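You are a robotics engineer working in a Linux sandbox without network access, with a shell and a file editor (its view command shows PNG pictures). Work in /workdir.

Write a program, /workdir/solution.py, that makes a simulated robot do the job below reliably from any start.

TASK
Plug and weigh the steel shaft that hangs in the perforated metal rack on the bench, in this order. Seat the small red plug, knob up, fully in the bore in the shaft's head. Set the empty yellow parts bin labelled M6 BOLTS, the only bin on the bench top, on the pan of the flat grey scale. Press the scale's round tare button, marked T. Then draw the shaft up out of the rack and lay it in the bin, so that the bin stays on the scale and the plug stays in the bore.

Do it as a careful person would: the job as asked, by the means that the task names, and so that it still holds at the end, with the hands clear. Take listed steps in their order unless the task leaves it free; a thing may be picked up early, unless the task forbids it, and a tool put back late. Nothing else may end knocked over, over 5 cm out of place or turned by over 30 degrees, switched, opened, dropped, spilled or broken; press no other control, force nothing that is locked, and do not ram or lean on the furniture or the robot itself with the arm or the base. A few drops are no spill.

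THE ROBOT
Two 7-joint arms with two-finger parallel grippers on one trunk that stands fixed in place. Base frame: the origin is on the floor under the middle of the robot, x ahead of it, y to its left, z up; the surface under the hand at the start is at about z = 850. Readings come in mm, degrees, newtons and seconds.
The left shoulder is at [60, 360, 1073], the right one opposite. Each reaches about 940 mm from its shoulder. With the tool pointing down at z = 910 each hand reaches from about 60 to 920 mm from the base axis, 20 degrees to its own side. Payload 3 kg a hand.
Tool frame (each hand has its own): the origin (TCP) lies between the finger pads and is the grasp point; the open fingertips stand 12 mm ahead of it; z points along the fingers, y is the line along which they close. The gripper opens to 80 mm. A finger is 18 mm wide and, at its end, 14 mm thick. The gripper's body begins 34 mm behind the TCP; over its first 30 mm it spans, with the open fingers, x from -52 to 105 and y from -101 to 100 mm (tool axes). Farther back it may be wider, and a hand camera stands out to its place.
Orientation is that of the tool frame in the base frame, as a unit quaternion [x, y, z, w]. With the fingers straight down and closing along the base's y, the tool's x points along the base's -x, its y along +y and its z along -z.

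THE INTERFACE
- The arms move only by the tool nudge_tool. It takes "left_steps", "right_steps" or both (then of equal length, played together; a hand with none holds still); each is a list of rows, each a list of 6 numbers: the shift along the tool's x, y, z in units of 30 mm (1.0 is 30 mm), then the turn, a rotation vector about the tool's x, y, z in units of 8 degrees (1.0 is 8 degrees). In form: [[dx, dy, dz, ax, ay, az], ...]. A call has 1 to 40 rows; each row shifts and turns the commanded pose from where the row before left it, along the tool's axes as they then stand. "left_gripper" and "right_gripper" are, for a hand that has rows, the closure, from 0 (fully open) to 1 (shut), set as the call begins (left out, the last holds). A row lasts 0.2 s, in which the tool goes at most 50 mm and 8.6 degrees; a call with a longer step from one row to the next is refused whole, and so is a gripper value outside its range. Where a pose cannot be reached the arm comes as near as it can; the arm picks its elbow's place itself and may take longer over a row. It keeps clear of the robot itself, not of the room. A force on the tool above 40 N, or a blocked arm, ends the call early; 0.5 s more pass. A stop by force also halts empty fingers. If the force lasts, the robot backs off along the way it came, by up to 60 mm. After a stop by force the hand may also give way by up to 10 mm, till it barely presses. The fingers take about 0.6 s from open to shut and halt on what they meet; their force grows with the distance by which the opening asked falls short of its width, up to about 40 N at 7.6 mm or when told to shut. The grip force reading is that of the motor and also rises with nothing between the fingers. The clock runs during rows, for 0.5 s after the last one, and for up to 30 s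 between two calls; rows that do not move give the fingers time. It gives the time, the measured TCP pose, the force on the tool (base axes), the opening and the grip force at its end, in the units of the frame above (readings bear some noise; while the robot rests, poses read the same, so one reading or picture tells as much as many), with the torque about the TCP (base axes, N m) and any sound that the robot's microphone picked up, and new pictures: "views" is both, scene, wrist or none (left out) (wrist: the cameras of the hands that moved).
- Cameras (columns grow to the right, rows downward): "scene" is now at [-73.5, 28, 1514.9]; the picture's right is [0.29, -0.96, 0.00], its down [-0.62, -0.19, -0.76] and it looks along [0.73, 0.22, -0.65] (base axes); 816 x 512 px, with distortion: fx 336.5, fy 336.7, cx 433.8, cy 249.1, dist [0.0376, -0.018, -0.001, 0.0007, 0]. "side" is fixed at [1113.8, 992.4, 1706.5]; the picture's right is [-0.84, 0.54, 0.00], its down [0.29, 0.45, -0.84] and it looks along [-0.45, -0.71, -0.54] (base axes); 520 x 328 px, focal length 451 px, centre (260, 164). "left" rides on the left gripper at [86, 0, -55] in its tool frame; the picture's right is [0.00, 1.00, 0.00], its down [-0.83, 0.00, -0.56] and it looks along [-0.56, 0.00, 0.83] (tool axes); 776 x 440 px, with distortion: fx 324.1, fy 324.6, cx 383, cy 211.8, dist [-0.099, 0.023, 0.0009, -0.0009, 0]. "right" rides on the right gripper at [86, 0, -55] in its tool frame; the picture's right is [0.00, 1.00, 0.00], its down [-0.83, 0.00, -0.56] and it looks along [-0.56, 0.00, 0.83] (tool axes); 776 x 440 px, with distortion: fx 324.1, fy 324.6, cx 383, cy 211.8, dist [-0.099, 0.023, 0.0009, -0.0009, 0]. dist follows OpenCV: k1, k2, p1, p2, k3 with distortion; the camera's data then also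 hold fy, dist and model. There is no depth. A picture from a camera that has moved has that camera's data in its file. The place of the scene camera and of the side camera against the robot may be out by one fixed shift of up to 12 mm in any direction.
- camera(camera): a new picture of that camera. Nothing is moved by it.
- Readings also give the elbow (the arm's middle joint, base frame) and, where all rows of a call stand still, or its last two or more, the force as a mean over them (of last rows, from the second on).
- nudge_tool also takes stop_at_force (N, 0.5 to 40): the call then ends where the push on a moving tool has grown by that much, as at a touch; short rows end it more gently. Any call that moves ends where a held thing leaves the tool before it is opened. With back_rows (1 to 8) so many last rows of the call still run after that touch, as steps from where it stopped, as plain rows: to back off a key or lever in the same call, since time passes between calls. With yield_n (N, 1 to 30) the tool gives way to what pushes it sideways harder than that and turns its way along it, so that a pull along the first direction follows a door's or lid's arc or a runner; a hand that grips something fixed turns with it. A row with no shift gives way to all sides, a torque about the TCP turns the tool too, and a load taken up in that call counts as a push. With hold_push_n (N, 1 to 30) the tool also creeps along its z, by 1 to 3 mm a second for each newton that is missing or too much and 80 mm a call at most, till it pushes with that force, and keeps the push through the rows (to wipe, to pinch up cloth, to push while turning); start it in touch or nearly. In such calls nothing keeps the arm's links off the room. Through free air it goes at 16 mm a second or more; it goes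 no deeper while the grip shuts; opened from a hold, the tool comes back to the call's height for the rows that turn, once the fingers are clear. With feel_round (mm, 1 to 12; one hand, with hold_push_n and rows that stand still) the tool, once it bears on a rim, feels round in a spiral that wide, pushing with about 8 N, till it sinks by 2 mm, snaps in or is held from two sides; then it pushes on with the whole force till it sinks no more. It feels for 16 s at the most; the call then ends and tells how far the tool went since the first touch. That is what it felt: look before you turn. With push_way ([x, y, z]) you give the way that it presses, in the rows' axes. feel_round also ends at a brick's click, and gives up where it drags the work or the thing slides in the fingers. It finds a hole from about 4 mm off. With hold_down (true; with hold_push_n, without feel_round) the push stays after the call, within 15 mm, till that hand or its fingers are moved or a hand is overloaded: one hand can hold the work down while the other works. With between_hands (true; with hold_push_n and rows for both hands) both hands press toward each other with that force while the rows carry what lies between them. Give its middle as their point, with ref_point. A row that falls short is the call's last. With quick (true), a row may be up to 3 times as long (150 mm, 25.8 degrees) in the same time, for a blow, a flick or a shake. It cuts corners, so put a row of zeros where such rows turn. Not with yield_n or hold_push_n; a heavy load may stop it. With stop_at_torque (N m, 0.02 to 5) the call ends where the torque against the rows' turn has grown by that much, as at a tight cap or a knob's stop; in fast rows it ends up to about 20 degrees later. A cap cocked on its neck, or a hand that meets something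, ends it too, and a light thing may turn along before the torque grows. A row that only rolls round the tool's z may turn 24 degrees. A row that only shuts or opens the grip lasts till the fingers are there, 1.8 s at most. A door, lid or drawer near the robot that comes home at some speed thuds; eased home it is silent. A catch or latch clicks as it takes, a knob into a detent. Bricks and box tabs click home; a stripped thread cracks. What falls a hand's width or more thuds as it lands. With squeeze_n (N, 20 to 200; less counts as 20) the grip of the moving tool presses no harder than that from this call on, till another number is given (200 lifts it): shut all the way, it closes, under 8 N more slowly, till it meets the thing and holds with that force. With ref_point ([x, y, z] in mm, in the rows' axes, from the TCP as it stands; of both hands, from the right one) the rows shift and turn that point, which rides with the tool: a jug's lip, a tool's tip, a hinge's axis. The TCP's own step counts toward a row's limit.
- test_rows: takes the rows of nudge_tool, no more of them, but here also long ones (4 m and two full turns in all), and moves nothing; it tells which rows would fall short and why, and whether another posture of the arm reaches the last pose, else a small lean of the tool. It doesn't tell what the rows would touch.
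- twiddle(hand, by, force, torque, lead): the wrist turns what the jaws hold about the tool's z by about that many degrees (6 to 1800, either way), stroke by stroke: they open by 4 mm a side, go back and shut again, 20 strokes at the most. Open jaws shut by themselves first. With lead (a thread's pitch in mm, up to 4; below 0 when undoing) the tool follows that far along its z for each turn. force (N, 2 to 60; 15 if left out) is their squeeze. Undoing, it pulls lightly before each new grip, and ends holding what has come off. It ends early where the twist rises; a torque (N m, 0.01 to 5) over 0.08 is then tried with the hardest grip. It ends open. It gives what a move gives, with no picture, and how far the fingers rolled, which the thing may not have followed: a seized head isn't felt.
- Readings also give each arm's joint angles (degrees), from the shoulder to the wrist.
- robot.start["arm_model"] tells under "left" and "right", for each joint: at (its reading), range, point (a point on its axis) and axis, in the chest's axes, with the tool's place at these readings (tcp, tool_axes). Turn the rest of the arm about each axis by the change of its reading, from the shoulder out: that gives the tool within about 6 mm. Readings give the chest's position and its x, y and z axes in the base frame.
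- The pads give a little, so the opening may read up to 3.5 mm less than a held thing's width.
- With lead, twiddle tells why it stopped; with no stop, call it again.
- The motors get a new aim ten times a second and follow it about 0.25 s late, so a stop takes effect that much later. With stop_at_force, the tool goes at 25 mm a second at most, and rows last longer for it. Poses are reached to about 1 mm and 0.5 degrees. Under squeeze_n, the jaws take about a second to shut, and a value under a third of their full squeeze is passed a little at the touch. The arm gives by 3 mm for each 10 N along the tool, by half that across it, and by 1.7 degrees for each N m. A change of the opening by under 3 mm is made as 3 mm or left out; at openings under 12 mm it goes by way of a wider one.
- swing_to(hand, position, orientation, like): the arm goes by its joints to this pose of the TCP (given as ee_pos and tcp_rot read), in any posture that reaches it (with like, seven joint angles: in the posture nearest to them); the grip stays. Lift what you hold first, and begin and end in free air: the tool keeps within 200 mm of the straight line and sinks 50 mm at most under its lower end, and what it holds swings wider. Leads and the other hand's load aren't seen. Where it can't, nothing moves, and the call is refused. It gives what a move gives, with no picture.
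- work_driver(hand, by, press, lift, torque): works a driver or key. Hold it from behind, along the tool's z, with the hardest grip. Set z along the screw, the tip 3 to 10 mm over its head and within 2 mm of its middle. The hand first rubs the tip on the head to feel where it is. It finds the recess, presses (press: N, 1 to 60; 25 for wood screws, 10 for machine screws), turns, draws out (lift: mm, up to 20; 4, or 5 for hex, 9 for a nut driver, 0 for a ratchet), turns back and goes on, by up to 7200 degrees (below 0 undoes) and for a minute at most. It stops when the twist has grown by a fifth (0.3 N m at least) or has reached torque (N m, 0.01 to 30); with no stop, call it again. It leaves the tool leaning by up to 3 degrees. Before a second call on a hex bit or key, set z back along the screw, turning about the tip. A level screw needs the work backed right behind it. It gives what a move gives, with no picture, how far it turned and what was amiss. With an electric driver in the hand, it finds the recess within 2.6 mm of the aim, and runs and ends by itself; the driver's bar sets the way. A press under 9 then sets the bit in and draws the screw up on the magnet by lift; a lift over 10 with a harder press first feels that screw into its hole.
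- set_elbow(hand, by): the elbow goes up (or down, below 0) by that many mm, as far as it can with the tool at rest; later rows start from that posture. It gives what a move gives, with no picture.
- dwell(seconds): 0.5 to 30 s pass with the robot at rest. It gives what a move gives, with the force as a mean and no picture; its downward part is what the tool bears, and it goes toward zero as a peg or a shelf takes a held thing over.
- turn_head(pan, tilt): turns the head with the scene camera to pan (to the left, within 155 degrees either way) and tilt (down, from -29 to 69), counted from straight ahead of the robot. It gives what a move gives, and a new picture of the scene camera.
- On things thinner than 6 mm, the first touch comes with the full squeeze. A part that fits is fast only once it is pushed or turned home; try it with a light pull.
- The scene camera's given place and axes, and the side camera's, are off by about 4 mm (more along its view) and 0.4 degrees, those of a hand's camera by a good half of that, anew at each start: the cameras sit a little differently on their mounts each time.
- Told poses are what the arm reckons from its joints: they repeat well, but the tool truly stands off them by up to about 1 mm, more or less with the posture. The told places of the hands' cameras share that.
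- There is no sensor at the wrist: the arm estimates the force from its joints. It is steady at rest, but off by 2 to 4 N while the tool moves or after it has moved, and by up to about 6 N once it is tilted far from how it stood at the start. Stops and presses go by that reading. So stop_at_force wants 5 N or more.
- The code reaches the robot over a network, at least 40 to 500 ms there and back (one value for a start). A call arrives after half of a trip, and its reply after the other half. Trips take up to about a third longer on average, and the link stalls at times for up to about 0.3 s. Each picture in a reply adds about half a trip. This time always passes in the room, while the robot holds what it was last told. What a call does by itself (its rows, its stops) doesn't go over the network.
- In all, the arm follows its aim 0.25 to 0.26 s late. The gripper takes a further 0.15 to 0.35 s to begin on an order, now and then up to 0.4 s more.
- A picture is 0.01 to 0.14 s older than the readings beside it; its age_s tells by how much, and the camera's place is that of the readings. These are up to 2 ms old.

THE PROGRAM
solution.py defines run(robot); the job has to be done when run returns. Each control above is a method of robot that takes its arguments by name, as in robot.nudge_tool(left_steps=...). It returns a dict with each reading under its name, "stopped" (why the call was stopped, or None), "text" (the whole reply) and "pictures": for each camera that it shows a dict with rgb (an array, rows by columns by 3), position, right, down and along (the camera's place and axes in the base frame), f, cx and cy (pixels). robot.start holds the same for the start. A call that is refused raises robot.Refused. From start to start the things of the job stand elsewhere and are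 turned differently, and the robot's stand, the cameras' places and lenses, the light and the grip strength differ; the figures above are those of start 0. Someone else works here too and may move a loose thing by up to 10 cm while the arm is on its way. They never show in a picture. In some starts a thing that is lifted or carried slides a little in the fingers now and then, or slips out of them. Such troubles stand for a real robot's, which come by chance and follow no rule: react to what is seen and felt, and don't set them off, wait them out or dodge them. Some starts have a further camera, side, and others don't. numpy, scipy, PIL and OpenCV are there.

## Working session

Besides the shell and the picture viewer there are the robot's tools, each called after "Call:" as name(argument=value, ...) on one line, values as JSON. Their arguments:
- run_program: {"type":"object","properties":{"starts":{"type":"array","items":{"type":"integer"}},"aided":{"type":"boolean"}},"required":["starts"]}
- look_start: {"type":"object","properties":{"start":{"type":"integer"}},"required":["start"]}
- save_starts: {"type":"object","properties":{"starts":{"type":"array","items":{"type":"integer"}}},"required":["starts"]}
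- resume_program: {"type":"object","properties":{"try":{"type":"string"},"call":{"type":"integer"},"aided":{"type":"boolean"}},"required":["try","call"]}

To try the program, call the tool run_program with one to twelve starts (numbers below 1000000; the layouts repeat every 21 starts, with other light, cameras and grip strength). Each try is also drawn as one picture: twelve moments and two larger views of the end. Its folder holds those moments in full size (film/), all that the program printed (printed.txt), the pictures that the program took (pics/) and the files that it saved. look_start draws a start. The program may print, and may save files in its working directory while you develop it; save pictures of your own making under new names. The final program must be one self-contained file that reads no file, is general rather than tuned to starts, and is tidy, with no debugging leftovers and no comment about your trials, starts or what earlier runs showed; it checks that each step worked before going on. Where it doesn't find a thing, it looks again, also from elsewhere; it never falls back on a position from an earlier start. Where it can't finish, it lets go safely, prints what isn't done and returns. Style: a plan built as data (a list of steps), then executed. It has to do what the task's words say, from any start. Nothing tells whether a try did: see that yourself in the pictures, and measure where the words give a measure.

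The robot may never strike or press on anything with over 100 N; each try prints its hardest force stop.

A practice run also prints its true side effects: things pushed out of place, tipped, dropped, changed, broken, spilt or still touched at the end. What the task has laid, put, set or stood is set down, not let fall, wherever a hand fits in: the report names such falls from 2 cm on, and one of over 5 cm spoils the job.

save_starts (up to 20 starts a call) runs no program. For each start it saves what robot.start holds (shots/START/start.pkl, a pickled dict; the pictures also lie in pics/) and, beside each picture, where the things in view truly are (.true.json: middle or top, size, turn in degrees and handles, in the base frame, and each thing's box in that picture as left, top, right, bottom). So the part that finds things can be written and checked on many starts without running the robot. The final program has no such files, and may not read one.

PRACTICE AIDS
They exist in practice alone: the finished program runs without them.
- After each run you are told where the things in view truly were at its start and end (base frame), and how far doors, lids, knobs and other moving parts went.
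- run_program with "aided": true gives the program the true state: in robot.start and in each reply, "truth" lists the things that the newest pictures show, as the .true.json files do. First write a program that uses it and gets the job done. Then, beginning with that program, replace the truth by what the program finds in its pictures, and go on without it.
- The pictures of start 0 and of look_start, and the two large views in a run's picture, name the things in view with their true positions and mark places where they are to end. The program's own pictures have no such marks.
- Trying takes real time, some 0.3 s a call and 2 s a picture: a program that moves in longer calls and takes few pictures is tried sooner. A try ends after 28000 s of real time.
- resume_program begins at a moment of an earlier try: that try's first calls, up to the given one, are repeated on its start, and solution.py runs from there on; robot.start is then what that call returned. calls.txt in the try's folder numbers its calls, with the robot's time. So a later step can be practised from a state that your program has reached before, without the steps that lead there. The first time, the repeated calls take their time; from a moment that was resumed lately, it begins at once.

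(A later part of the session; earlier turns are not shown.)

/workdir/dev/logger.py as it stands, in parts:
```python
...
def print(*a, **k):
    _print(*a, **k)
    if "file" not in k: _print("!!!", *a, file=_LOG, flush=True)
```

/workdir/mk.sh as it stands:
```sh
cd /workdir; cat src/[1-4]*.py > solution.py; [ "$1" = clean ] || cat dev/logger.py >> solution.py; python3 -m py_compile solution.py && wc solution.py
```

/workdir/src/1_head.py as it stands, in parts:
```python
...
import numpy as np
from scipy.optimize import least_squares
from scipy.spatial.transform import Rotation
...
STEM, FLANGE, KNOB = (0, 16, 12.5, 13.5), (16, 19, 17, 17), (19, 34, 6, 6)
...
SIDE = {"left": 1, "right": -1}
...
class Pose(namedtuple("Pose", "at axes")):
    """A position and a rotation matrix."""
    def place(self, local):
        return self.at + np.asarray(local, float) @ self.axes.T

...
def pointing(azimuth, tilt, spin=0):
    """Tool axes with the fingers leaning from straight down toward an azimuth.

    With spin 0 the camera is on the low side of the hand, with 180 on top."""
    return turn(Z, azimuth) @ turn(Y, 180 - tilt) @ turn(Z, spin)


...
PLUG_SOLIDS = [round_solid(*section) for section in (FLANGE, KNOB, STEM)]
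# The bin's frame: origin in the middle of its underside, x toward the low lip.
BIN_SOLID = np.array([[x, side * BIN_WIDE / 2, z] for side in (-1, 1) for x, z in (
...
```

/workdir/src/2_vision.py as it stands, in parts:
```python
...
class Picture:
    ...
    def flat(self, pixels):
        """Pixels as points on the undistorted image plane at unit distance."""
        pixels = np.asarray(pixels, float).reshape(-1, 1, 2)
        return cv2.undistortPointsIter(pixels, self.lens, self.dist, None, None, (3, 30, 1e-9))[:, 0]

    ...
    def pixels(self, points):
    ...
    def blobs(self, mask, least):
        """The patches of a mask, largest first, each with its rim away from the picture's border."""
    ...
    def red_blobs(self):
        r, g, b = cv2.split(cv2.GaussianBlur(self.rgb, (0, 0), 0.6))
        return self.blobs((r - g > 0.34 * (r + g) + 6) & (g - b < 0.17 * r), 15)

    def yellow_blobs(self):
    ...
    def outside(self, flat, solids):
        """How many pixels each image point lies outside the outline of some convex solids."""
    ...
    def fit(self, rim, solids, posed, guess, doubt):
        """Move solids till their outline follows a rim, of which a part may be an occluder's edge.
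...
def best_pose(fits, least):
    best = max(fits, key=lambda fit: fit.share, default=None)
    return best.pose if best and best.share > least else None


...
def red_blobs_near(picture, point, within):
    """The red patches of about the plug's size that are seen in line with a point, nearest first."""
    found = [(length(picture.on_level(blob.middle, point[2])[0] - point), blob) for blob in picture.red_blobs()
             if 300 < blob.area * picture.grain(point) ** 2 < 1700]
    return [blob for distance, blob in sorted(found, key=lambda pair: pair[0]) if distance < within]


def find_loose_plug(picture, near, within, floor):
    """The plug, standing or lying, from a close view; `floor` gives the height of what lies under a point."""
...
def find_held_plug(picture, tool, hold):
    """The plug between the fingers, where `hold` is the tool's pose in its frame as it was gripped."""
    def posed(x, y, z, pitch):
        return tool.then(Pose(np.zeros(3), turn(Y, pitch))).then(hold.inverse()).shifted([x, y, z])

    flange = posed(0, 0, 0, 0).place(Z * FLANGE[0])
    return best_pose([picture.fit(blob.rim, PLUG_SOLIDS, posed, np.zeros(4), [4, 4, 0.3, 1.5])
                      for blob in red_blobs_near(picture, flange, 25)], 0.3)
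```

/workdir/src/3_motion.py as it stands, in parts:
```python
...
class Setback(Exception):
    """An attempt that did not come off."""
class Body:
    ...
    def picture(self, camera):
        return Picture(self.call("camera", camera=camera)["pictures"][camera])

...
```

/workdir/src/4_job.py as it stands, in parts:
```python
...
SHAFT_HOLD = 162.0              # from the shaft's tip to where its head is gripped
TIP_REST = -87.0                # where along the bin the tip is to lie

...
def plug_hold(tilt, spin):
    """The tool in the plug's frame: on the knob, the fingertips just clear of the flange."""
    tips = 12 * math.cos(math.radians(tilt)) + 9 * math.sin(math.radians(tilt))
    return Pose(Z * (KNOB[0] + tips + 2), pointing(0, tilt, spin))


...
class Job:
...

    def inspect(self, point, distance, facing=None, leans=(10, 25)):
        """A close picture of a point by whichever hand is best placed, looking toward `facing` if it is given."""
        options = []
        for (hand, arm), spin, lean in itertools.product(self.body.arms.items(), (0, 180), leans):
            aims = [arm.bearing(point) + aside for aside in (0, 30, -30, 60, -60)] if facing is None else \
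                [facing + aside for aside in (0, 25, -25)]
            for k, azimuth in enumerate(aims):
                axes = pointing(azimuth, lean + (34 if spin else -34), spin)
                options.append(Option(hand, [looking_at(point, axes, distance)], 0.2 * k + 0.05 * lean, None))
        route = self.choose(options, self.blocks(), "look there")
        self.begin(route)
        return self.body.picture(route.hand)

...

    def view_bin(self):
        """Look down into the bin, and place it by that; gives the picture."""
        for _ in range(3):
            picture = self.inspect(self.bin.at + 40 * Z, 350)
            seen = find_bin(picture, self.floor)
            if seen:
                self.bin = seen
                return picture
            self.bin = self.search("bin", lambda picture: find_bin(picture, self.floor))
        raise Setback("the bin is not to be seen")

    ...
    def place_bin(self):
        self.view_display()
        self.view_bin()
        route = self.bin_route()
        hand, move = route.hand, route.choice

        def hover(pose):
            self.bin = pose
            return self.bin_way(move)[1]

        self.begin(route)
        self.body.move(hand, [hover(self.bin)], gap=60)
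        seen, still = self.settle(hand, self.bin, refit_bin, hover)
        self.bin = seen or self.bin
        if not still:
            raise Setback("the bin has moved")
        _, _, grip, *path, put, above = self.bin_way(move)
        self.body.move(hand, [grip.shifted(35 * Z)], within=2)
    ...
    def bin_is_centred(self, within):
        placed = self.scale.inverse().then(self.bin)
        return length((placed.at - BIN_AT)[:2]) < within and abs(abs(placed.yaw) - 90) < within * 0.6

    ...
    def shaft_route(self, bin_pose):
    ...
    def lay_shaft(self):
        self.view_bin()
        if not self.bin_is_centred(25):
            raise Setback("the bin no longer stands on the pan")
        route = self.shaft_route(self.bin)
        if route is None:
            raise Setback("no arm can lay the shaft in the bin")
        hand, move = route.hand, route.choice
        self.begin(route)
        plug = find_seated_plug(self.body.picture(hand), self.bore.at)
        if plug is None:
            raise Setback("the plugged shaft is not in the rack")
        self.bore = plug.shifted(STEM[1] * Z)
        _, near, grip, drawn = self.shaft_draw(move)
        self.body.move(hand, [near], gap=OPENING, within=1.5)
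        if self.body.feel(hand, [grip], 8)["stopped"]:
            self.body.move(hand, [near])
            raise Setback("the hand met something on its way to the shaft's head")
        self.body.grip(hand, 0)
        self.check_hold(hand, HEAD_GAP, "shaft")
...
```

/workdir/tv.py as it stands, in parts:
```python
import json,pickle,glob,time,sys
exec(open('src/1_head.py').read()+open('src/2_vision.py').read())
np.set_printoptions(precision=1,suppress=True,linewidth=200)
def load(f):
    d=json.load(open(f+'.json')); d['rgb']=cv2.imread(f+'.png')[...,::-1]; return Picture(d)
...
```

View /workdir/runs/013_start21/film.png

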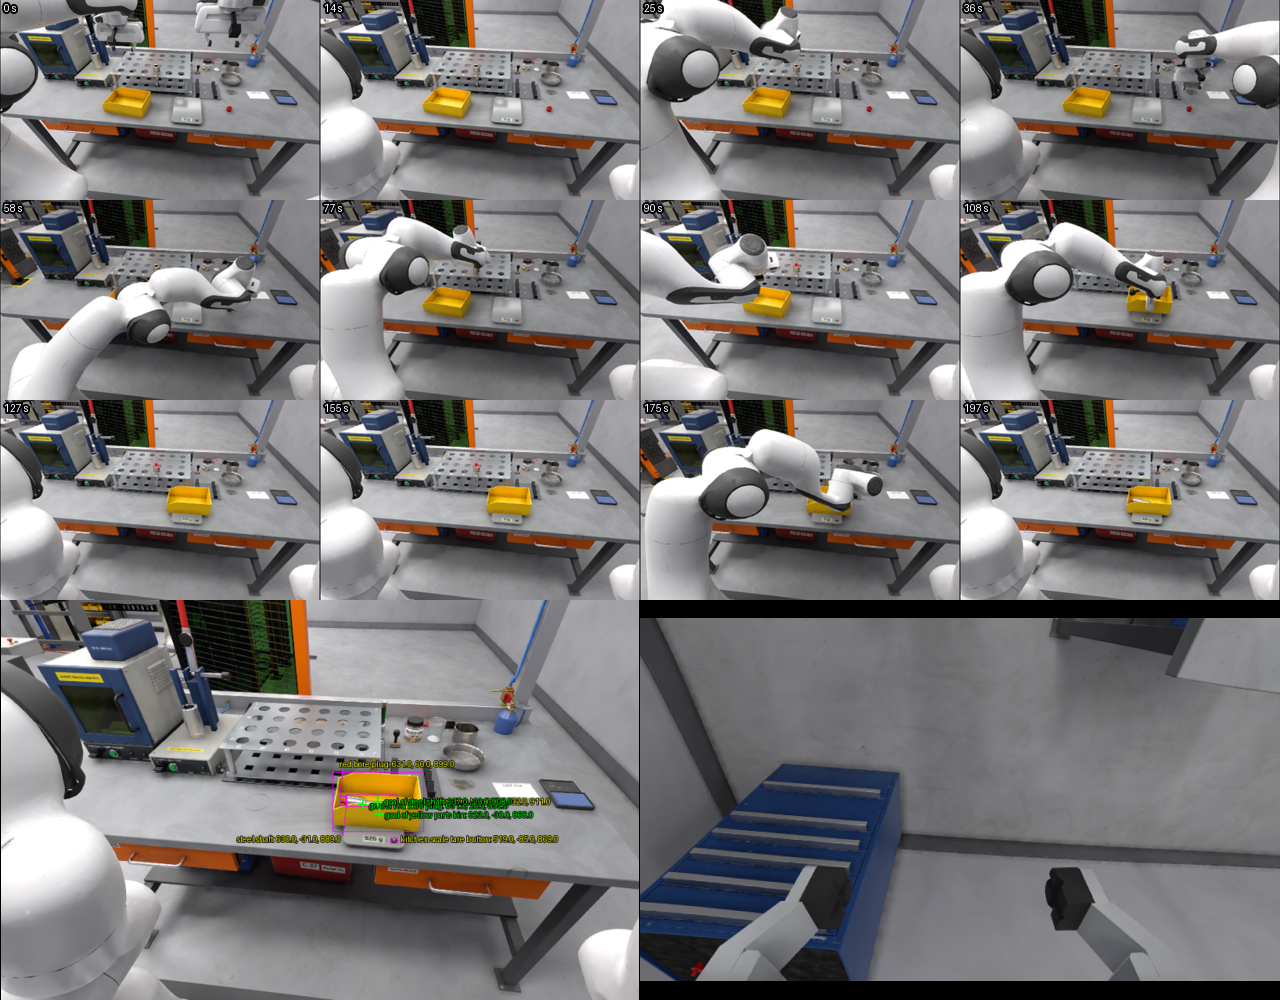

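```bash
cd /workdir && ls runs/013_start21/pics/*.png | xargs -n1 basename | tr '\n' ' '; cat > dv.py <<'E'
from tv import *
def draw(P,img,solids,col=(0,255,0),s=1):
    for so in solids:
        px=(P.pixels(so)+0.5)*s-0.5; h=cv2.convexHull(px.astype(np.float32))
        cv2.polylines(img,[np.round(h*16).astype(np.int32)],True,col,1,cv2.LINE_AA,4)
def crop(f,centre,half,s,solids=(),rims=()):
    P=load(f); img=cv2.resize(cv2.imread(f+'.png'),None,fx=s,fy=s,interpolation=cv2.INTER_CUBIC)
    draw(P,img,solids,s=s)
    for r in rims:
        for p in r: cv2.circle(img,tuple(np.round((p+0.5)*s-0.5).astype(int).tolist()),1,(255,255,0),-1)
    img=cv2.copyMakeBorder(img,*[half*s]*4,cv2.BORDER_CONSTANT); x,y=(np.clip(centre,0,P.size)*s).astype(int)
    return img[y:y+2*half*s,x:x+2*half*s]
E
python3 - <<'E'
from dv import *
import glob
out=[]
for f in sorted(glob.glob('runs/013_start21/pics/*t.png')):
    f=f[:-4]; P=load(f); b=[x for x in P.red_blobs()]
    if b and int(f.split('/')[-1][:3])<50:
        print(f,[(x.middle,round(x.area)) for x in b[:3]])
        im=crop(f,b[0].middle,60,3,rims=[x.rim for x in b]); cv2.putText(im,f[-10:],(3,12),0,0.5,(0,255,0)); out.append(im)
while len(out)%4: out.append(out[0]*0)
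cv2.imwrite('v/a.png',np.vstack([np.hstack(out[i:i+4]) for i in range(0,len(out),4)]))
E
```

```text
000_left.png 000_right.png 000_scene.png 000_side.png 009_scene.png 013_left.png 015_left.png 021_scene.png 025_right.png 035_left.png 040_left.png 042_left.png 049_left.png 058_left.png 060_left.png 063_left.png 067_left.png 069_left.png 083_left.png 086_left.png 101_right.png 103_right.png 112_left.png runs/013_start21/pics/000_left [(array([ 29.9, 410.2]), 308), (array([  3.9, 121.2]), 134)]
runs/013_start21/pics/000_right [(array([290.1, 166.8]), 246), (array([217. , 402.7]), 104), (array([339.5, 358.4]), 19)]
runs/013_start21/pics/013_left [(array([725.6,  54.7]), 1125)]
runs/013_start21/pics/015_left [(array([402.5, 200.5]), 1429)]
runs/013_start21/pics/025_right [(array([357.8, 204.2]), 1684)]
runs/013_start21/pics/040_left [(array([372.6, 288.9]), 4402)]
runs/013_start21/pics/042_left [(array([383. , 293.5]), 4360)]
runs/013_start21/pics/049_left [(array([379.7, 319.1]), 3634), (array([369.4, 259.9]), 75), (array([388.8, 258.9]), 30)]
```

View /workdir/v/a.png

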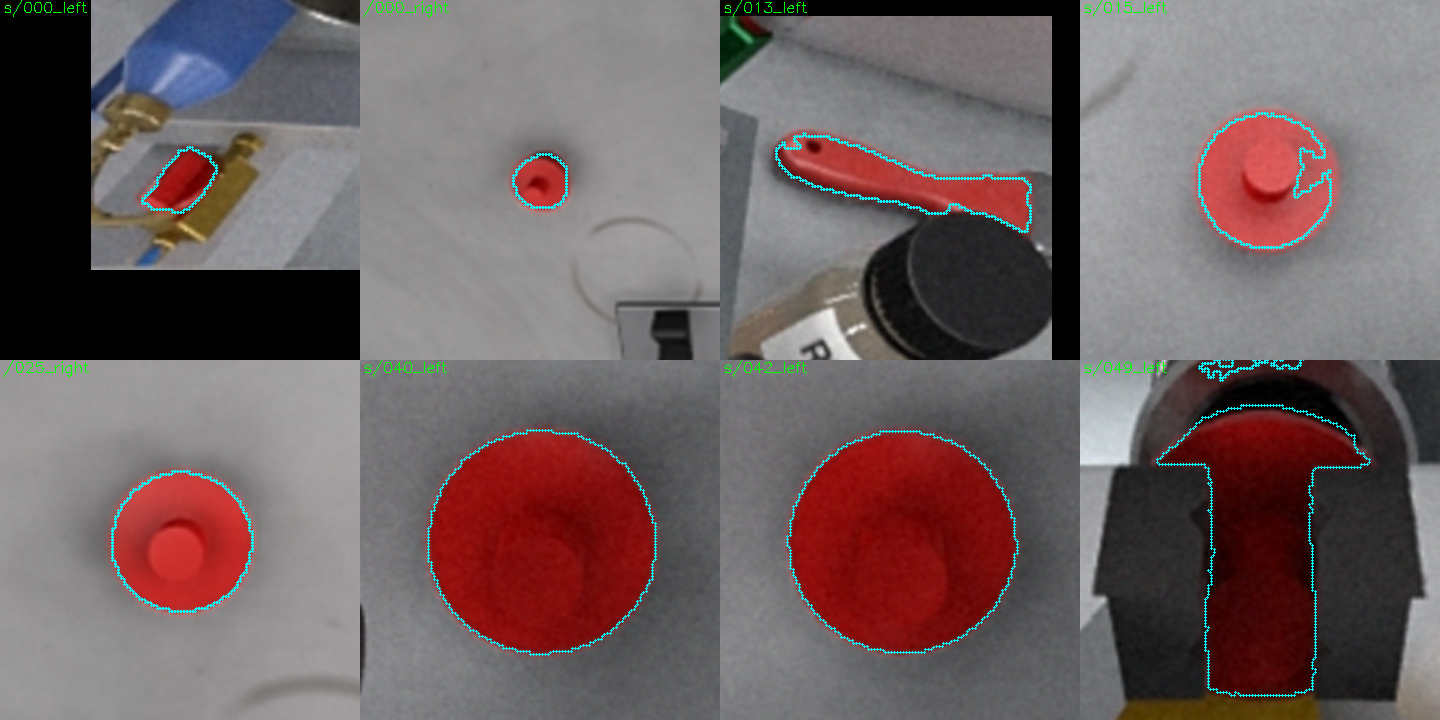

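```bash
cd /workdir && cat > ed.py <<'E'
def sub(f,a,b,n=1):
    f={'1':'src/1_head.py','2':'src/2_vision.py','3':'src/3_motion.py','4':'src/4_job.py'}.get(str(f),f)
    s=open(f).read(); assert s.count(a)>=1,(f,a); s=s.replace(a,b) if n==0 else s.replace(a,b,n); open(f,'w').write(s)
E
python3 - <<'E'
from ed import sub
sub(1,'from scipy.optimize','from scipy import ndimage\nfrom scipy.optimize')
sub(1,"# The bin's frame:","""SHUT_FINGERS = [np.array(list(itertools.product((-9, 9), (5.5 * side, 20 * side), (-10, 12)))) for side in (-1, 1)]
# The bin's frame:""")
sub(2,'''        return self.blobs((r - g > 0.34 * (r + g) + 6) & (g - b < 0.17 * r), 15)
''','''        redness = (r - g - 6) / (r + g + 1) * (g - b < 0.17 * r)
        count, patches = cv2.connectedComponents(np.uint8(redness > 0.16))
        usual = np.asarray(ndimage.median(redness, patches, range(count)))[patches]
        return self.blobs((usual > 0.25) & (redness > 0.55 * usual), 15)
''')
sub(2,'''    flange = posed(0, 0, 0, 0).place(Z * FLANGE[0])
    return best_pose([picture.fit(blob.rim, PLUG_SOLIDS, posed, np.zeros(4), [4, 4, 0.3, 1.5])
                      for blob in red_blobs_near(picture, flange, 25)], 0.3)
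''','''    fingers = [tool.place(finger) for finger in SHUT_FINGERS]
    rims = [blob.rim[picture.outside(picture.flat(blob.rim), fingers) > 6]
            for blob in red_blobs_near(picture, posed(0, 0, 0, 0).place(Z * FLANGE[0]), 25)]
    return best_pose([picture.fit(rim, PLUG_SOLIDS, posed, np.zeros(4), [4, 4, 0.3, 1.5])
                      for rim in rims if len(rim) > 20], 0.4)
''')
sub(4,'TIP_REST = -87.0','TIP_REST = -82.0')
sub(4,'''    def inspect(self, point, distance, facing=None, leans=(10, 25)):
        """A close picture of a point by whichever hand is best placed, looking toward `facing` if it is given."""
        options = []
        for (hand, arm), spin, lean in itertools.product(self.body.arms.items(), (0, 180), leans):
''','''    def inspect(self, point, distance, facing=None, hands=tuple(SIDE)):
        """A close picture of a point by whichever hand is best placed, looking toward `facing` if it is given."""
        options = []
        for hand, spin, lean in itertools.product(hands, (0, 180), (10, 25)):
            arm = self.body.arms[hand]
''')
sub(4,'''    def view_bin(self):''','''    def view_bin(self, hands=tuple(SIDE)):''')
sub(4,'self.inspect(self.bin.at + 40 * Z, 350)','self.inspect(self.bin.at + 40 * Z, 350, hands=hands)')
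sub(4,'''        self.view_bin()
        if not self.bin_is_centred(25):
            raise Setback("the bin no longer stands on the pan")
        route = self.shaft_route(self.bin)
        if route is None:
            raise Setback("no arm can lay the shaft in the bin")
        hand, move = route.hand, route.choice
''','''        route = self.shaft_route(self.bin)
        if route is None:
            raise Setback("no arm can lay the shaft in the bin")
        hand, move = route.hand, route.choice
        self.view_bin([hand])
        if not self.bin_is_centred(25):
            raise Setback("the bin no longer stands on the pan")
''')
E
python3 - <<'E'
from dv import *
exec(open('src/3_motion.py').read()+open('src/4_job.py').read())
import glob
R='runs/013_start21/pics/'
_b=best_pose
def best_pose2(f,l): print('   shares',[round(x.share,2) for x in f]); return _b(f,l)
import tv; tv.best_pose=best_pose2
out=[]
for n in ('015_left','025_right','040_left'):
    P=load(R+n); t=time.time(); p=find_loose_plug(P,np.array([637,-281,850.]),100,lambda p:850); print(n,p.at,time.time()-t)
    out.append(crop(R+n,P.pixels(p.at+17*Z),60,3,[p.place(s) for s in PLUG_SOLIDS],[b.rim for b in P.red_blobs()]))
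P=load(R+'049_left'); 
tool=Pose(np.array([803.9,182.3,1087.2]),pointing(-13.4,30,180))
p=find_held_plug(P,tool,plug_hold(30,180)); print(p.at,p.axes[:,2]*57)
out.append(crop(R+'049_left',P.pixels(p.at+17*Z),60,3,[p.place(s) for s in PLUG_SOLIDS]+[tool.place(f) for f in SHUT_FINGERS],[b.rim for b in P.red_blobs()]))
cv2.imwrite('v/a.png',np.hstack(out))
E
./mk.sh
```

```text
   shares [0.93, 0.41, 0.53, 0.57, 0.56, 0.54, 0.41]
015_left [ 640.1 -280.9  850. ] 0.375438928604126
   shares [0.83, 0.41, 0.46, 0.54, 0.55, 0.49, 0.47]
025_right [ 637.1 -284.   850. ] 0.29003167152404785
   shares [0.72, 0.44, 0.41, 0.28, 0.27, 0.41, 0.43]
040_left [ 640.  -281.1  849.9] 0.3569052219390869
   shares [0.76]
[ 804.1  182.9 1051.3] [-0.  0. 57.]
 1362  7776 66317 solution.py
```

View /workdir/v/a.png

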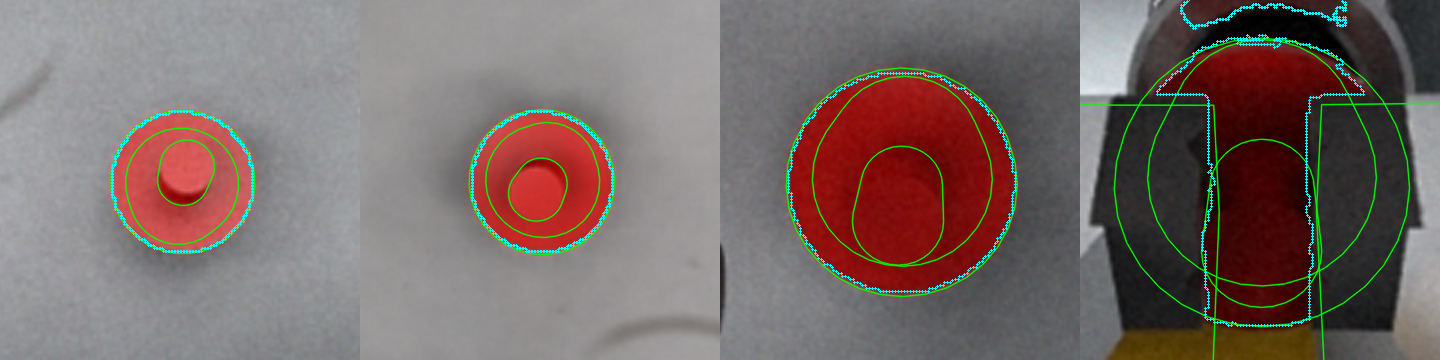

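Call:
run_program(starts=[0,1,2,3,4,5], aided=true)

```text
start 0: the program ran to its end; ended at 295 s after 136 calls; force stops 0; side effects: none; picture: runs/014_start0/film.png
truly, at the start (base frame, mm): red bore plug middle [637.0, -281.0, 867.0], turned -26.0 degrees; shaft bore at A4 top [800.0, 182.0, 999.0], turned -90.0 degrees; yellow parts bin middle [603.0, 329.0, 893.0], turned 172.0 degrees; kitchen scale pan top [623.0, -30.0, 868.0], turned -90.0 degrees; kitchen scale tare button middle [519.0, -85.0, 869.0], slid to -0.0 (shut 0.0, open 2.0); steel shaft middle [800.0, 182.0, 948.0], turned -16.0 degrees; kitchen scale middle [605.0, -30.0, 859.0], turned -90.0 degrees
truly, at the end (base frame, mm): red bore plug middle [651.0, 84.0, 865.0], turned -101.0 degrees; shaft bore at A4 top [800.0, 182.0, 999.0], turned -90.0 degrees; yellow parts bin middle [603.0, 329.0, 893.0], turned 172.0 degrees; kitchen scale pan top [623.0, -30.0, 868.0], turned -90.0 degrees; kitchen scale tare button middle [519.0, -85.0, 869.0], slid to -0.0 (shut 0.0, open 2.0); steel shaft middle [800.0, 182.0, 948.0], turned -16.0 degrees; kitchen scale middle [605.0, -30.0, 859.0], turned -90.0 degrees
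truly, parts that move: kitchen scale tare button slides from 0 (shut) to 2 (open) mm: -0 at the start, -0 to -0 on the way, -0 at the end; clamp wedge bolt slides from 0 (shut) to 72 (open) mm: 0 at the start, 0 to 0 on the way, 0 at the end; right bench drawer slides from 0 (shut) to 340 (open) mm: 0 at the start, 0 to 0 on the way, 0 at the end
seat the plug in the shaft's bore: the plug is not in the hand
seat the plug in the shaft's bore: the plug has moved
seat the plug in the shaft's bore: the plug has moved
seat the plug in the shaft's bore: the plug has moved
seat the plug in the shaft's bore: the plug has moved
seat the plug in the shaft's bore: the plug has moved
seat the plug in the shaft's bore: the plug has moved
seat the plug in the shaft's bore: the plug has moved
seat the plug in the shaft's bore: the plug has moved
seat the plug in the shaft's bore: the plug has moved
seat the plug in the shaft's bore: the plug has moved
seat the plug in the shaft's bore: the plug has moved
Not done: seat the plug in the shaft's bore; set the bin on the scale; press the tare button; lay the shaft in the bin; draw the hands clear

start 1: the program ran to its end; ended at 71 s after 48 calls; force stops 0; side effects: none; picture: runs/014_start1/film.png
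truly, at the start (base frame, mm): red bore plug middle [459.0, -862.0, 867.0], turned 50.0 degrees; shaft bore at A4 top [550.0, -368.0, 999.0], turned -90.0 degrees; yellow parts bin middle [350.0, -124.0, 893.0], turned -71.0 degrees; kitchen scale pan top [373.0, -580.0, 868.0], turned -90.0 degrees; kitchen scale tare button middle [269.0, -635.0, 869.0], slid to -0.0 (shut 0.0, open 2.0); steel shaft middle [550.0, -368.0, 948.0], turned -16.0 degrees; clamp wedge bolt middle [720.0, -10.0, 1138.0], slid to 0.0 (shut 0.0, open 72.0); red sealing clamp middle [791.0, 100.0, 1232.0], turned to 100.0 degrees (shut 0.0, open 100.0); leak tester start button middle [510.0, 128.0, 886.0], slid to -0.0 (shut 0.0, open 4.0); laser marker door middle [590.0, 359.0, 1061.0], turned to 0.0 degrees (shut 0.0, open 115.0); kitchen scale middle [355.0, -580.0, 859.0], turned -90.0 degrees; leak tester power switch middle [507.0, 177.0, 879.0], turned to 0.0 degrees (shut 0.0, open 90.0)
truly, at the end (base frame, mm): red bore plug middle [459.0, -862.0, 867.0], turned 50.0 degrees; shaft bore at A4 top [550.0, -368.0, 999.0], turned -90.0 degrees; yellow parts bin middle [350.0, -124.0, 893.0], turned -71.0 degrees; kitchen scale pan top [373.0, -580.0, 868.0], turned -90.0 degrees; kitchen scale tare button middle [269.0, -635.0, 869.0], slid to -0.0 (shut 0.0, open 2.0); steel shaft middle [550.0, -368.0, 948.0], turned -16.0 degrees; route card middle [560.0, -1050.0, 850.0], turned -86.0 degrees; steel parts dish middle [710.0, -900.0, 871.0], turned -90.0 degrees; right bench drawer middle [382.0, -830.0, 740.0], slid to 0.0 (shut 0.0, open 340.0); kitchen scale middle [355.0, -580.0, 859.0], turned -90.0 degrees; ink pad middle [550.0, -1200.0, 858.0], turned -90.0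 degrees
truly, parts that move: kitchen scale tare button slides from 0 (shut) to 2 (open) mm: -0 at the start, -0 to -0 on the way, -0 at the end; clamp wedge bolt slides from 0 (shut) to 72 (open) mm: 0 at the start, 0 to 0 on the way, 0 at the end; red sealing clamp turns from 0 (shut) to 100 (open) degrees: 100 at the start, 100 to 100 on the way, 100 at the end; leak tester start button slides from 0 (shut) to 4 (open) mm: -0 at the start, -0 to -0 on the way, -0 at the end; laser marker door turns from 0 (shut) to 115 (open) degrees: 0 at the start, 0 to 0 on the way, 0 at the end; leak tester power switch turns from 0 (shut) to 90 (open) degrees: 0 at the start, 0 to 0 on the way, 0 at the end; laser marker power switch turns from 0 (shut) to 90 (open) degrees: 0 at the start, 0 to 0 on the way, 0 at the end; laser marker start button slides from 0 (shut) to 4 (open) mm: -0 at the start, -0 to -0 on the way, -0 at the end
seat the plug in the shaft's bore: no arm can look into the bore
seat the plug in the shaft's bore: no arm can look into the bore
seat the plug in the shaft's bore: no arm can look into the bore
seat the plug in the shaft's bore: no arm can look into the bore
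seat the plug in the shaft's bore: no arm can look into the bore
seat the plug in the shaft's bore: no arm can look into the bore
seat the plug in the shaft's bore: no arm can look into the bore
seat the plug in the shaft's bore: no arm can look into the bore
seat the plug in the shaft's bore: no arm can look into the bore
seat the plug in the shaft's bore: no arm can look into the bore
seat the plug in the shaft's bore: no arm can look into the bore
seat the plug in the shaft's bore: no arm can look into the bore
Not done: seat the plug in the shaft's bore; set the bin on the scale; press the tare button; lay the shaft in the bin; draw the hands clear

start 2: the program ran to its end; ended at 154 s after 83 calls; force stops 0; side effects: none; picture: runs/014_start2/film.png
truly, at the start (base frame, mm): red bore plug middle [495.0, -231.0, 867.0], turned 2.0 degrees; shaft bore at A4 top [650.0, 232.0, 999.0], turned -90.0 degrees; yellow parts bin middle [455.0, 274.0, 893.0], turned -3.0 degrees; kitchen scale pan top [473.0, 20.0, 868.0], turned -90.0 degrees; kitchen scale tare button middle [369.0, -35.0, 869.0], slid to -0.0 (shut 0.0, open 2.0); steel shaft middle [650.0, 232.0, 948.0], turned -16.0 degrees; kitchen scale middle [455.0, 20.0, 859.0], turned -90.0 degrees
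truly, at the end (base frame, mm): red bore plug middle [479.0, -80.0, 899.0], turned -97.0 degrees; shaft bore at A4 top [479.0, -40.0, 895.0], turned 177.0 degrees; yellow parts bin middle [483.0, 21.0, 911.0], turned -1.0 degrees; kitchen scale pan top [473.0, 20.0, 868.0], turned -90.0 degrees; kitchen scale tare button middle [369.0, -35.0, 869.0], slid to -0.0 (shut 0.0, open 2.0); steel shaft middle [480.0, 11.0, 889.0], turned -171.0 degrees
truly, parts that move: kitchen scale tare button slides from 0 (shut) to 2 (open) mm: -0 at the start, -0 to 1.7 on the way, -0 at the end; leak tester start button slides from 0 (shut) to 4 (open) mm: -0 at the start, -0 to -0 on the way, -0 at the end; leak tester power switch turns from 0 (shut) to 90 (open) degrees: 0 at the start, 0 to 0 on the way, 0 at the end; clamp wedge bolt slides from 0 (shut) to 72 (open) mm: 0 at the start, 0 to 0 on the way, 0 at the end; right bench drawer slides from 0 (shut) to 340 (open) mm: 0 at the start, 0 to 0 on the way, 0 at the end; left bench drawer slides from 0 (shut) to 340 (open) mm: 0 at the start, 0 to 0 on the way, 0 at the end
Done.

start 3: the program ran to its end; ended at 356 s after 155 calls; force stops 0; side effects: none; picture: runs/014_start3/film.png
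truly, at the start (base frame, mm): red bore plug middle [509.0, -323.0, 867.0], turned -33.0 degrees; shaft bore at A4 top [700.0, 282.0, 999.0], turned -90.0 degrees; yellow parts bin middle [522.0, 392.0, 893.0], turned 25.0 degrees; kitchen scale pan top [523.0, 70.0, 868.0], turned -90.0 degrees; kitchen scale tare button middle [419.0, 15.0, 869.0], slid to -0.0 (shut 0.0, open 2.0); steel shaft middle [700.0, 282.0, 948.0], turned -16.0 degrees
truly, at the end (base frame, mm): red bore plug middle [527.0, -30.0, 899.0], turned -176.0 degrees; shaft bore at A4 top [527.0, 11.0, 895.0], turned 177.0 degrees; yellow parts bin middle [534.0, 71.0, 911.0], turned -1.0 degrees; kitchen scale pan top [523.0, 70.0, 868.0], turned -90.0 degrees; kitchen scale tare button middle [419.0, 15.0, 869.0], slid to -0.0 (shut 0.0, open 2.0); steel shaft middle [528.0, 61.0, 889.0], turned -171.0 degrees
truly, parts that move: kitchen scale tare button slides from 0 (shut) to 2 (open) mm: -0 at the start, -0 to 1.6 on the way, -0 at the end; clamp wedge bolt slides from 0 (shut) to 72 (open) mm: 0 at the start, 0 to 0 on the way, 0 at the end; right bench drawer slides from 0 (shut) to 340 (open) mm: 0 at the start, 0 to 0 on the way, 0 at the end; leak tester start button slides from 0 (shut) to 4 (open) mm: -0 at the start, -0 to -0 on the way, -0 at the end; left bench drawer slides from 0 (shut) to 340 (open) mm: 0 at the start, 0 to 0 on the way, 0 at the end; leak tester power switch turns from 0 (shut) to 90 (open) degrees: 0 at the start, 0 to 0 on the way, 0 at the end
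seat the plug in the shaft's bore: the plug did not enter the bore
seat the plug in the shaft's bore: the plug did not enter the bore
Done.

start 4: the program ran to its end; ended at 445 s after 197 calls; force stops 0; side effects: none; picture: runs/014_start4/film.png
truly, at the start (base frame, mm): red bore plug middle [766.0, -382.0, 867.0], turned -24.0 degrees; shaft bore at A4 top [900.0, 182.0, 999.0], turned -90.0 degrees; yellow parts bin middle [663.0, 310.0, 893.0], turned 5.0 degrees; kitchen scale pan top [723.0, -30.0, 868.0], turned -90.0 degrees; kitchen scale tare button middle [619.0, -85.0, 869.0], slid to -0.0 (shut 0.0, open 2.0); steel shaft middle [900.0, 182.0, 948.0], turned -16.0 degrees
truly, at the end (base frame, mm): red bore plug middle [735.0, -39.0, 885.0], turned 29.0 degrees; shaft bore at A4 top [900.0, 182.0, 999.0], turned -90.0 degrees; yellow parts bin middle [663.0, 310.0, 893.0], turned 5.0 degrees; kitchen scale pan top [723.0, -30.0, 868.0], turned -90.0 degrees; kitchen scale tare button middle [619.0, -85.0, 869.0], slid to -0.0 (shut 0.0, open 2.0); steel shaft middle [900.0, 182.0, 948.0], turned -16.0 degrees; kitchen scale middle [705.0, -30.0, 859.0], turned -90.0 degrees; right bench drawer middle [732.0, -280.0, 740.0], slid to 0.0 (shut 0.0, open 340.0)
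truly, parts that move: kitchen scale tare button slides from 0 (shut) to 2 (open) mm: -0 at the start, -0 to -0 on the way, -0 at the end; clamp wedge bolt slides from 0 (shut) to 72 (open) mm: 0 at the start, 0 to 0 on the way, 0 at the end; right bench drawer slides from 0 (shut) to 340 (open) mm: 0 at the start, 0 to 0 on the way, 0 at the end; leak tester start button slides from 0 (shut) to 4 (open) mm: -0 at the start, -0 to -0 on the way, -0 at the end; leak tester power switch turns from 0 (shut) to 90 (open) degrees: 0 at the start, 0 to 0 on the way, 0 at the end
seat the plug in the shaft's bore: the plug has moved
seat the plug in the shaft's bore: the plug has moved
seat the plug in the shaft's bore: the plug has moved
seat the plug in the shaft's bore: the plug has moved
seat the plug in the shaft's bore: the plug has moved
seat the plug in the shaft's bore: the plug has moved
seat the plug in the shaft's bore: the plug has moved
seat the plug in the shaft's bore: the plug has moved
seat the plug in the shaft's bore: the plug has moved
seat the plug in the shaft's bore: the plug has moved
seat the plug in the shaft's bore: the plug has moved
Not done: seat the plug in the shaft's bore; set the bin on the scale; press the tare button; lay the shaft in the bin; draw the hands clear

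start 5: the program ran to its end; ended at 170 s after 94 calls; force stops 0; side effects: none; picture: runs/014_start5/film.png
truly, at the start (base frame, mm): red bore plug middle [418.0, -255.0, 867.0], turned -40.0 degrees; shaft bore at A4 top [600.0, 82.0, 999.0], turned -90.0 degrees; yellow parts bin middle [418.0, 252.0, 893.0], turned -150.0 degrees; kitchen scale pan top [423.0, -130.0, 868.0], turned -90.0 degrees; kitchen scale tare button middle [319.0, -185.0, 869.0], slid to -0.0 (shut 0.0, open 2.0); steel shaft middle [600.0, 82.0, 948.0], turned -16.0 degrees; clamp wedge bolt middle [770.0, 440.0, 1138.0], slid to 0.0 (shut 0.0, open 72.0); red sealing clamp middle [841.0, 550.0, 1232.0], turned to 100.0 degrees (shut 0.0, open 100.0); kitchen scale middle [405.0, -130.0, 859.0], turned -90.0 degrees
truly, at the end (base frame, mm): red bore plug middle [425.0, -37.0, 930.0], turned -8.0 degrees; shaft bore at A4 top [426.0, -78.0, 918.0], turned -25.0 degrees; yellow parts bin middle [428.0, -142.0, 911.0], turned 179.0 degrees; kitchen scale pan top [423.0, -130.0, 868.0], turned -90.0 degrees; kitchen scale tare button middle [319.0, -185.0, 869.0], slid to -0.0 (shut 0.0, open 2.0); steel shaft middle [426.0, -127.0, 903.0], turned 4.0 degrees
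truly, parts that move: kitchen scale tare button slides from 0 (shut) to 2 (open) mm: -0 at the start, -0 to 1.8 on the way, -0 at the end; clamp wedge bolt slides from 0 (shut) to 72 (open) mm: 0 at the start, 0 to 0 on the way, 0 at the end; red sealing clamp turns from 0 (shut) to 100 (open) degrees: 100 at the start, 100 to 100 on the way, 100 at the end; laser marker door turns from 0 (shut) to 115 (open) degrees: 0 at the start, 0 to 0 on the way, 0 at the end; leak tester start button slides from 0 (shut) to 4 (open) mm: -0 at the start, -0 to -0 on the way, -0 at the end; leak tester power switch turns from 0 (shut) to 90 (open) degrees: 0 at the start, 0 to 0 on the way, 0 at the end; right bench drawer slides from 0 (shut) to 340 (open) mm: 0 at the start, 0 to 0 on the way, 0 at the end; left bench drawer slides from 0 (shut) to 340 (open) mm: 0 at the start, 0 to 0 on the way, 0 at the end
Done.
```

```bash
cd /workdir; cat > lg.sh <<'E'
# lg.sh run [from] [to]: log without swings
sed -E 's/_run_code>//; s/STOP stopped in row [0-9]+ \((left|right) hand\): /STOP /; s/the force on the tool changed by as much as was asked.*( heard: click)?/touch\1/; s/ camera \{.camera.: / /' runs/$1/log.txt | grep -v -E 'travel>swing .* dJ[0-9]$|swing>swing .* dJ[0-9]$' | awk -v a=${2:-0} -v b=${3:-9999} '/^ *[0-9]+ t=/{n=$1} n>=a&&n<=b' | cut -c1-170
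E
chmod +x lg.sh; ./lg.sh 014_start0 0 62; echo ======; ./lg.sh 014_start4 30 70
```

```text
          TRUE plug [637.0, -281.0, 867.0] -26.0 0
          TRUE bin [603.0, 329.0, 893.0] 172.0 0
          TRUE pan [623.0, -30.0, 868.0] -90.0 None
          TRUE shaft [800.0, 182.0, 948.0] -16.0 0
  1 t=2 clear_view>move l [ 385.3  316.1 1259.9] F[ 1.   0.5 -0.1] g79.9
  3 t=8 clear_view>move r [ 384.6 -210.3 1236.1] F[ 1.   1.  -0.6] g79.9
  6 t=13 survey>picture 'scene'}
        share 0.28/0.2
      find_rack -> [932. 228. 990.] yaw -1.0 (0.3s)
      find_scale -> [617.9 -29.9 868. ] yaw 1.0 (0.4s)
        share 0.96/0.6
      find_bin -> [604.4 336.1 850.1] yaw 82.7 (0.1s)
  9 t=20 survey>inspect>picture 'left'}
        share 0.77/0.6
      find_bore -> [ 799.8  181.9 1038. ] yaw 0.0 (0.1s)
 11 t=23 close_up>inspect>picture 'left'}
        share 0.98/0.5
      find_loose_plug -> [ 637.4 -281.8  850. ] yaw -0.1 (0.4s)
      choose(120) -> ('left', 21, 'tilt=30 spin=180 pick=-23 put=-14 goal=bore steep=0') (0.5s)
 13 t=29 seat_plug>sight_bore>move l [ 799.8  182.2 1087.5] F[-0.7  1.2  1. ] g79.9
 14 t=29 seat_plug>sight_bore>picture 'left'}
        share 0.83/0.6
      find_bore -> [ 800.3  180.9 1038. ] yaw 0.0 (0.1s)
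 15 t=32 seat_plug>sight_bore>rise l [ 799.4  182.2 1137.3] F[-0.4  1.5 -0.3] g79.9
 17 t=37 seat_plug>take_plug>move l [ 636.7 -283.2  917.7] F[ 1.2  1.5 -0.2] g44.0
 18 t=37 take_plug>settle>picture 'left'}
        share 0.97/0.5
      find_loose_plug -> [ 635.8 -281.7  850. ] yaw -0.0 (0.3s)
 19 t=40 seat_plug>take_plug>move l [ 635.6 -281.   908. ] F[0.1 0.3 0.5] g44.0
 20 t=42 seat_plug>take_plug>feel l [ 636.2 -282.   886.3] F[-0.4  0.1  1.2] g44.0
 21 t=44 seat_plug>take_plug>grip l [ 636.2 -282.   886.4] F[-0.4  0.3  1.4] g10.5
 22 t=48 seat_plug>carry>move l [ 785.9  176.9 1089.2] F[0.2 1.4 0.4] g0.0 STOP the held thing left the tool; the commanded pose is now the measured one heard: thud
          TRUE plug [671.0, 95.0, 867.0] -24.0 111
!!! seat the plug in the shaft's bore: the plug is not in the hand
          TRUE plug [651.0, 84.0, 865.0] -101.0 126
 27 t=58 search>views>picture 'scene'}
 30 t=66 close_up>inspect>picture 'left'}
        share 0.67/0.5
      find_loose_plug -> [646.5  86.1 850. ] yaw 0.0 (0.3s)
      choose(120) -> ('left', 19, 'tilt=30 spin=180 pick=25 put=11 goal=bore steep=0') (0.6s)
 34 t=78 seat_plug>sight_bore>move l [ 800.9  181.4 1087.5] F[0.2 0.6 0.2] g79.7
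 35 t=78 seat_plug>sight_bore>picture 'left'}
        share 0.82/0.6
      find_bore -> [ 800.3  181.2 1038. ] yaw 0.0 (0.1s)
 36 t=80 seat_plug>sight_bore>rise l [ 800.8  181.8 1137. ] F[ 0.6  0.2 -1.1] g79.7
 39 t=86 seat_plug>take_plug>move l [646.4  85.5 918. ] F[-0.3  0.6 -0.2] g43.7
 40 t=86 take_plug>settle>picture 'left'}
        share 0.48/0.5
      find_loose_plug -> None (0.3s)
!!! seat the plug in the shaft's bore: the plug has moved
 41 t=89 make_safe>rise l [ 645.7   85.7 1048.5] F[ 0.1 -0.2 -0.9] g43.7
 44 t=95 search>views>picture 'scene'}
 47 t=102 close_up>inspect>picture 'left'}
        share 0.68/0.5
      find_loose_plug -> [646.5  85.7 850. ] yaw 0.1 (0.3s)
      choose(120) -> ('left', 19, 'tilt=30 spin=180 pick=25 put=11 goal=bore steep=0') (0.6s)
 50 t=111 seat_plug>take_plug>move l [646.5  85.5 918. ] F[0.3 0.1 0.4] g43.7
 51 t=111 take_plug>settle>picture 'left'}
        share 0.49/0.5
      find_loose_plug -> None (0.3s)
!!! seat the plug in the shaft's bore: the plug has moved
 52 t=114 make_safe>rise l [ 646.9   86.4 1048.9] F[ 1.5  0.7 -2.5] g43.7
 55 t=120 search>views>picture 'scene'}
 58 t=128 close_up>inspect>picture 'left'}
        share 0.69/0.5
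      find_loose_plug -> [646.5  85.9 850. ] yaw 0.0 (0.3s)
      choose(120) -> ('left', 19, 'tilt=30 spin=180 pick=25 put=11 goal=bore steep=0') (0.6s)
 61 t=136 seat_plug>take_plug>move l [646.8  86.1 918.1] F[ 0.3  2.1 -0.5] g43.7
 62 t=136 take_plug>settle>picture 'left'}
        share 0.50/0.5
      find_loose_plug -> [636.9  90.7 862.2] yaw -27.2 z[ 8.6 -4.4  2.7] (0.3s)
!!! seat the plug in the shaft's bore: the plug has moved
======
 30 t=67 seat_plug>rise r [733.  -39.1 934.2] F[0.9 0.1 2.3] g43.6
 31 t=69 seat_plug>move r [ 732.5  -38.6 1003.7] F[ 0.6 -0.7  2.1] g43.6
 33 t=70 close_up>inspect>picture 'right'}
        share 0.89/0.5
      find_loose_plug -> [734.5 -40.4 868. ] yaw 0.0 (0.3s)
      choose(120) -> ('left', 17, 'tilt=45 spin=180 pick=-6 put=-12 goal=bore steep=0') (0.5s)
 40 t=91 seat_plug>sight_bore>move l [ 898.9  182.  1088. ] F[-1.7 -0.7 -1.3] g79.9
 41 t=91 seat_plug>sight_bore>picture 'left'}
        share 0.95/0.6
      find_bore -> [ 900.5  182.3 1038. ] yaw 0.0 (0.1s)
 42 t=93 seat_plug>sight_bore>rise l [ 898.7  182.7 1137.5] F[-0.9 -0.9 -1.3] g79.9
 45 t=100 seat_plug>take_plug>move l [734.1 -41.3 935. ] F[-2.  -1.3 -0.4] g43.9
 46 t=100 take_plug>settle>picture 'left'}
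        share 0.47/0.5
      find_loose_plug -> None (0.4s)
!!! seat the plug in the shaft's bore: the plug has moved
 47 t=103 make_safe>rise l [ 734.5  -41.3 1065.1] F[-1.4 -2.2 -2.3] g43.9
 51 t=112 search>views>picture 'scene'}
 54 t=118 close_up>inspect>picture 'right'}
        share 0.94/0.5
      find_loose_plug -> [736.7 -39.8 868. ] yaw 0.0 (0.6s)
      choose(120) -> ('left', 17, 'tilt=45 spin=180 pick=-6 put=-12 goal=bore steep=0') (0.6s)
 60 t=135 seat_plug>take_plug>move l [736.6 -39.8 935.2] F[-0.9  0.1 -1.7] g43.9
 61 t=135 take_plug>settle>picture 'left'}
        share 0.45/0.5
      find_loose_plug -> None (0.4s)
!!! seat the plug in the shaft's bore: the plug has moved
 62 t=139 make_safe>rise l [ 736.1  -39.7 1064.7] F[-2.1 -0.7 -1.2] g43.9
 66 t=147 search>views>picture 'scene'}
 69 t=154 close_up>inspect>picture 'right'}
        share 0.93/0.5
      find_loose_plug -> [736.6 -39.7 868. ] yaw -0.0 (0.4s)
      choose(120) -> ('left', 17, 'tilt=45 spin=180 pick=-6 put=-12 goal=bore steep=0') (0.6s)
```

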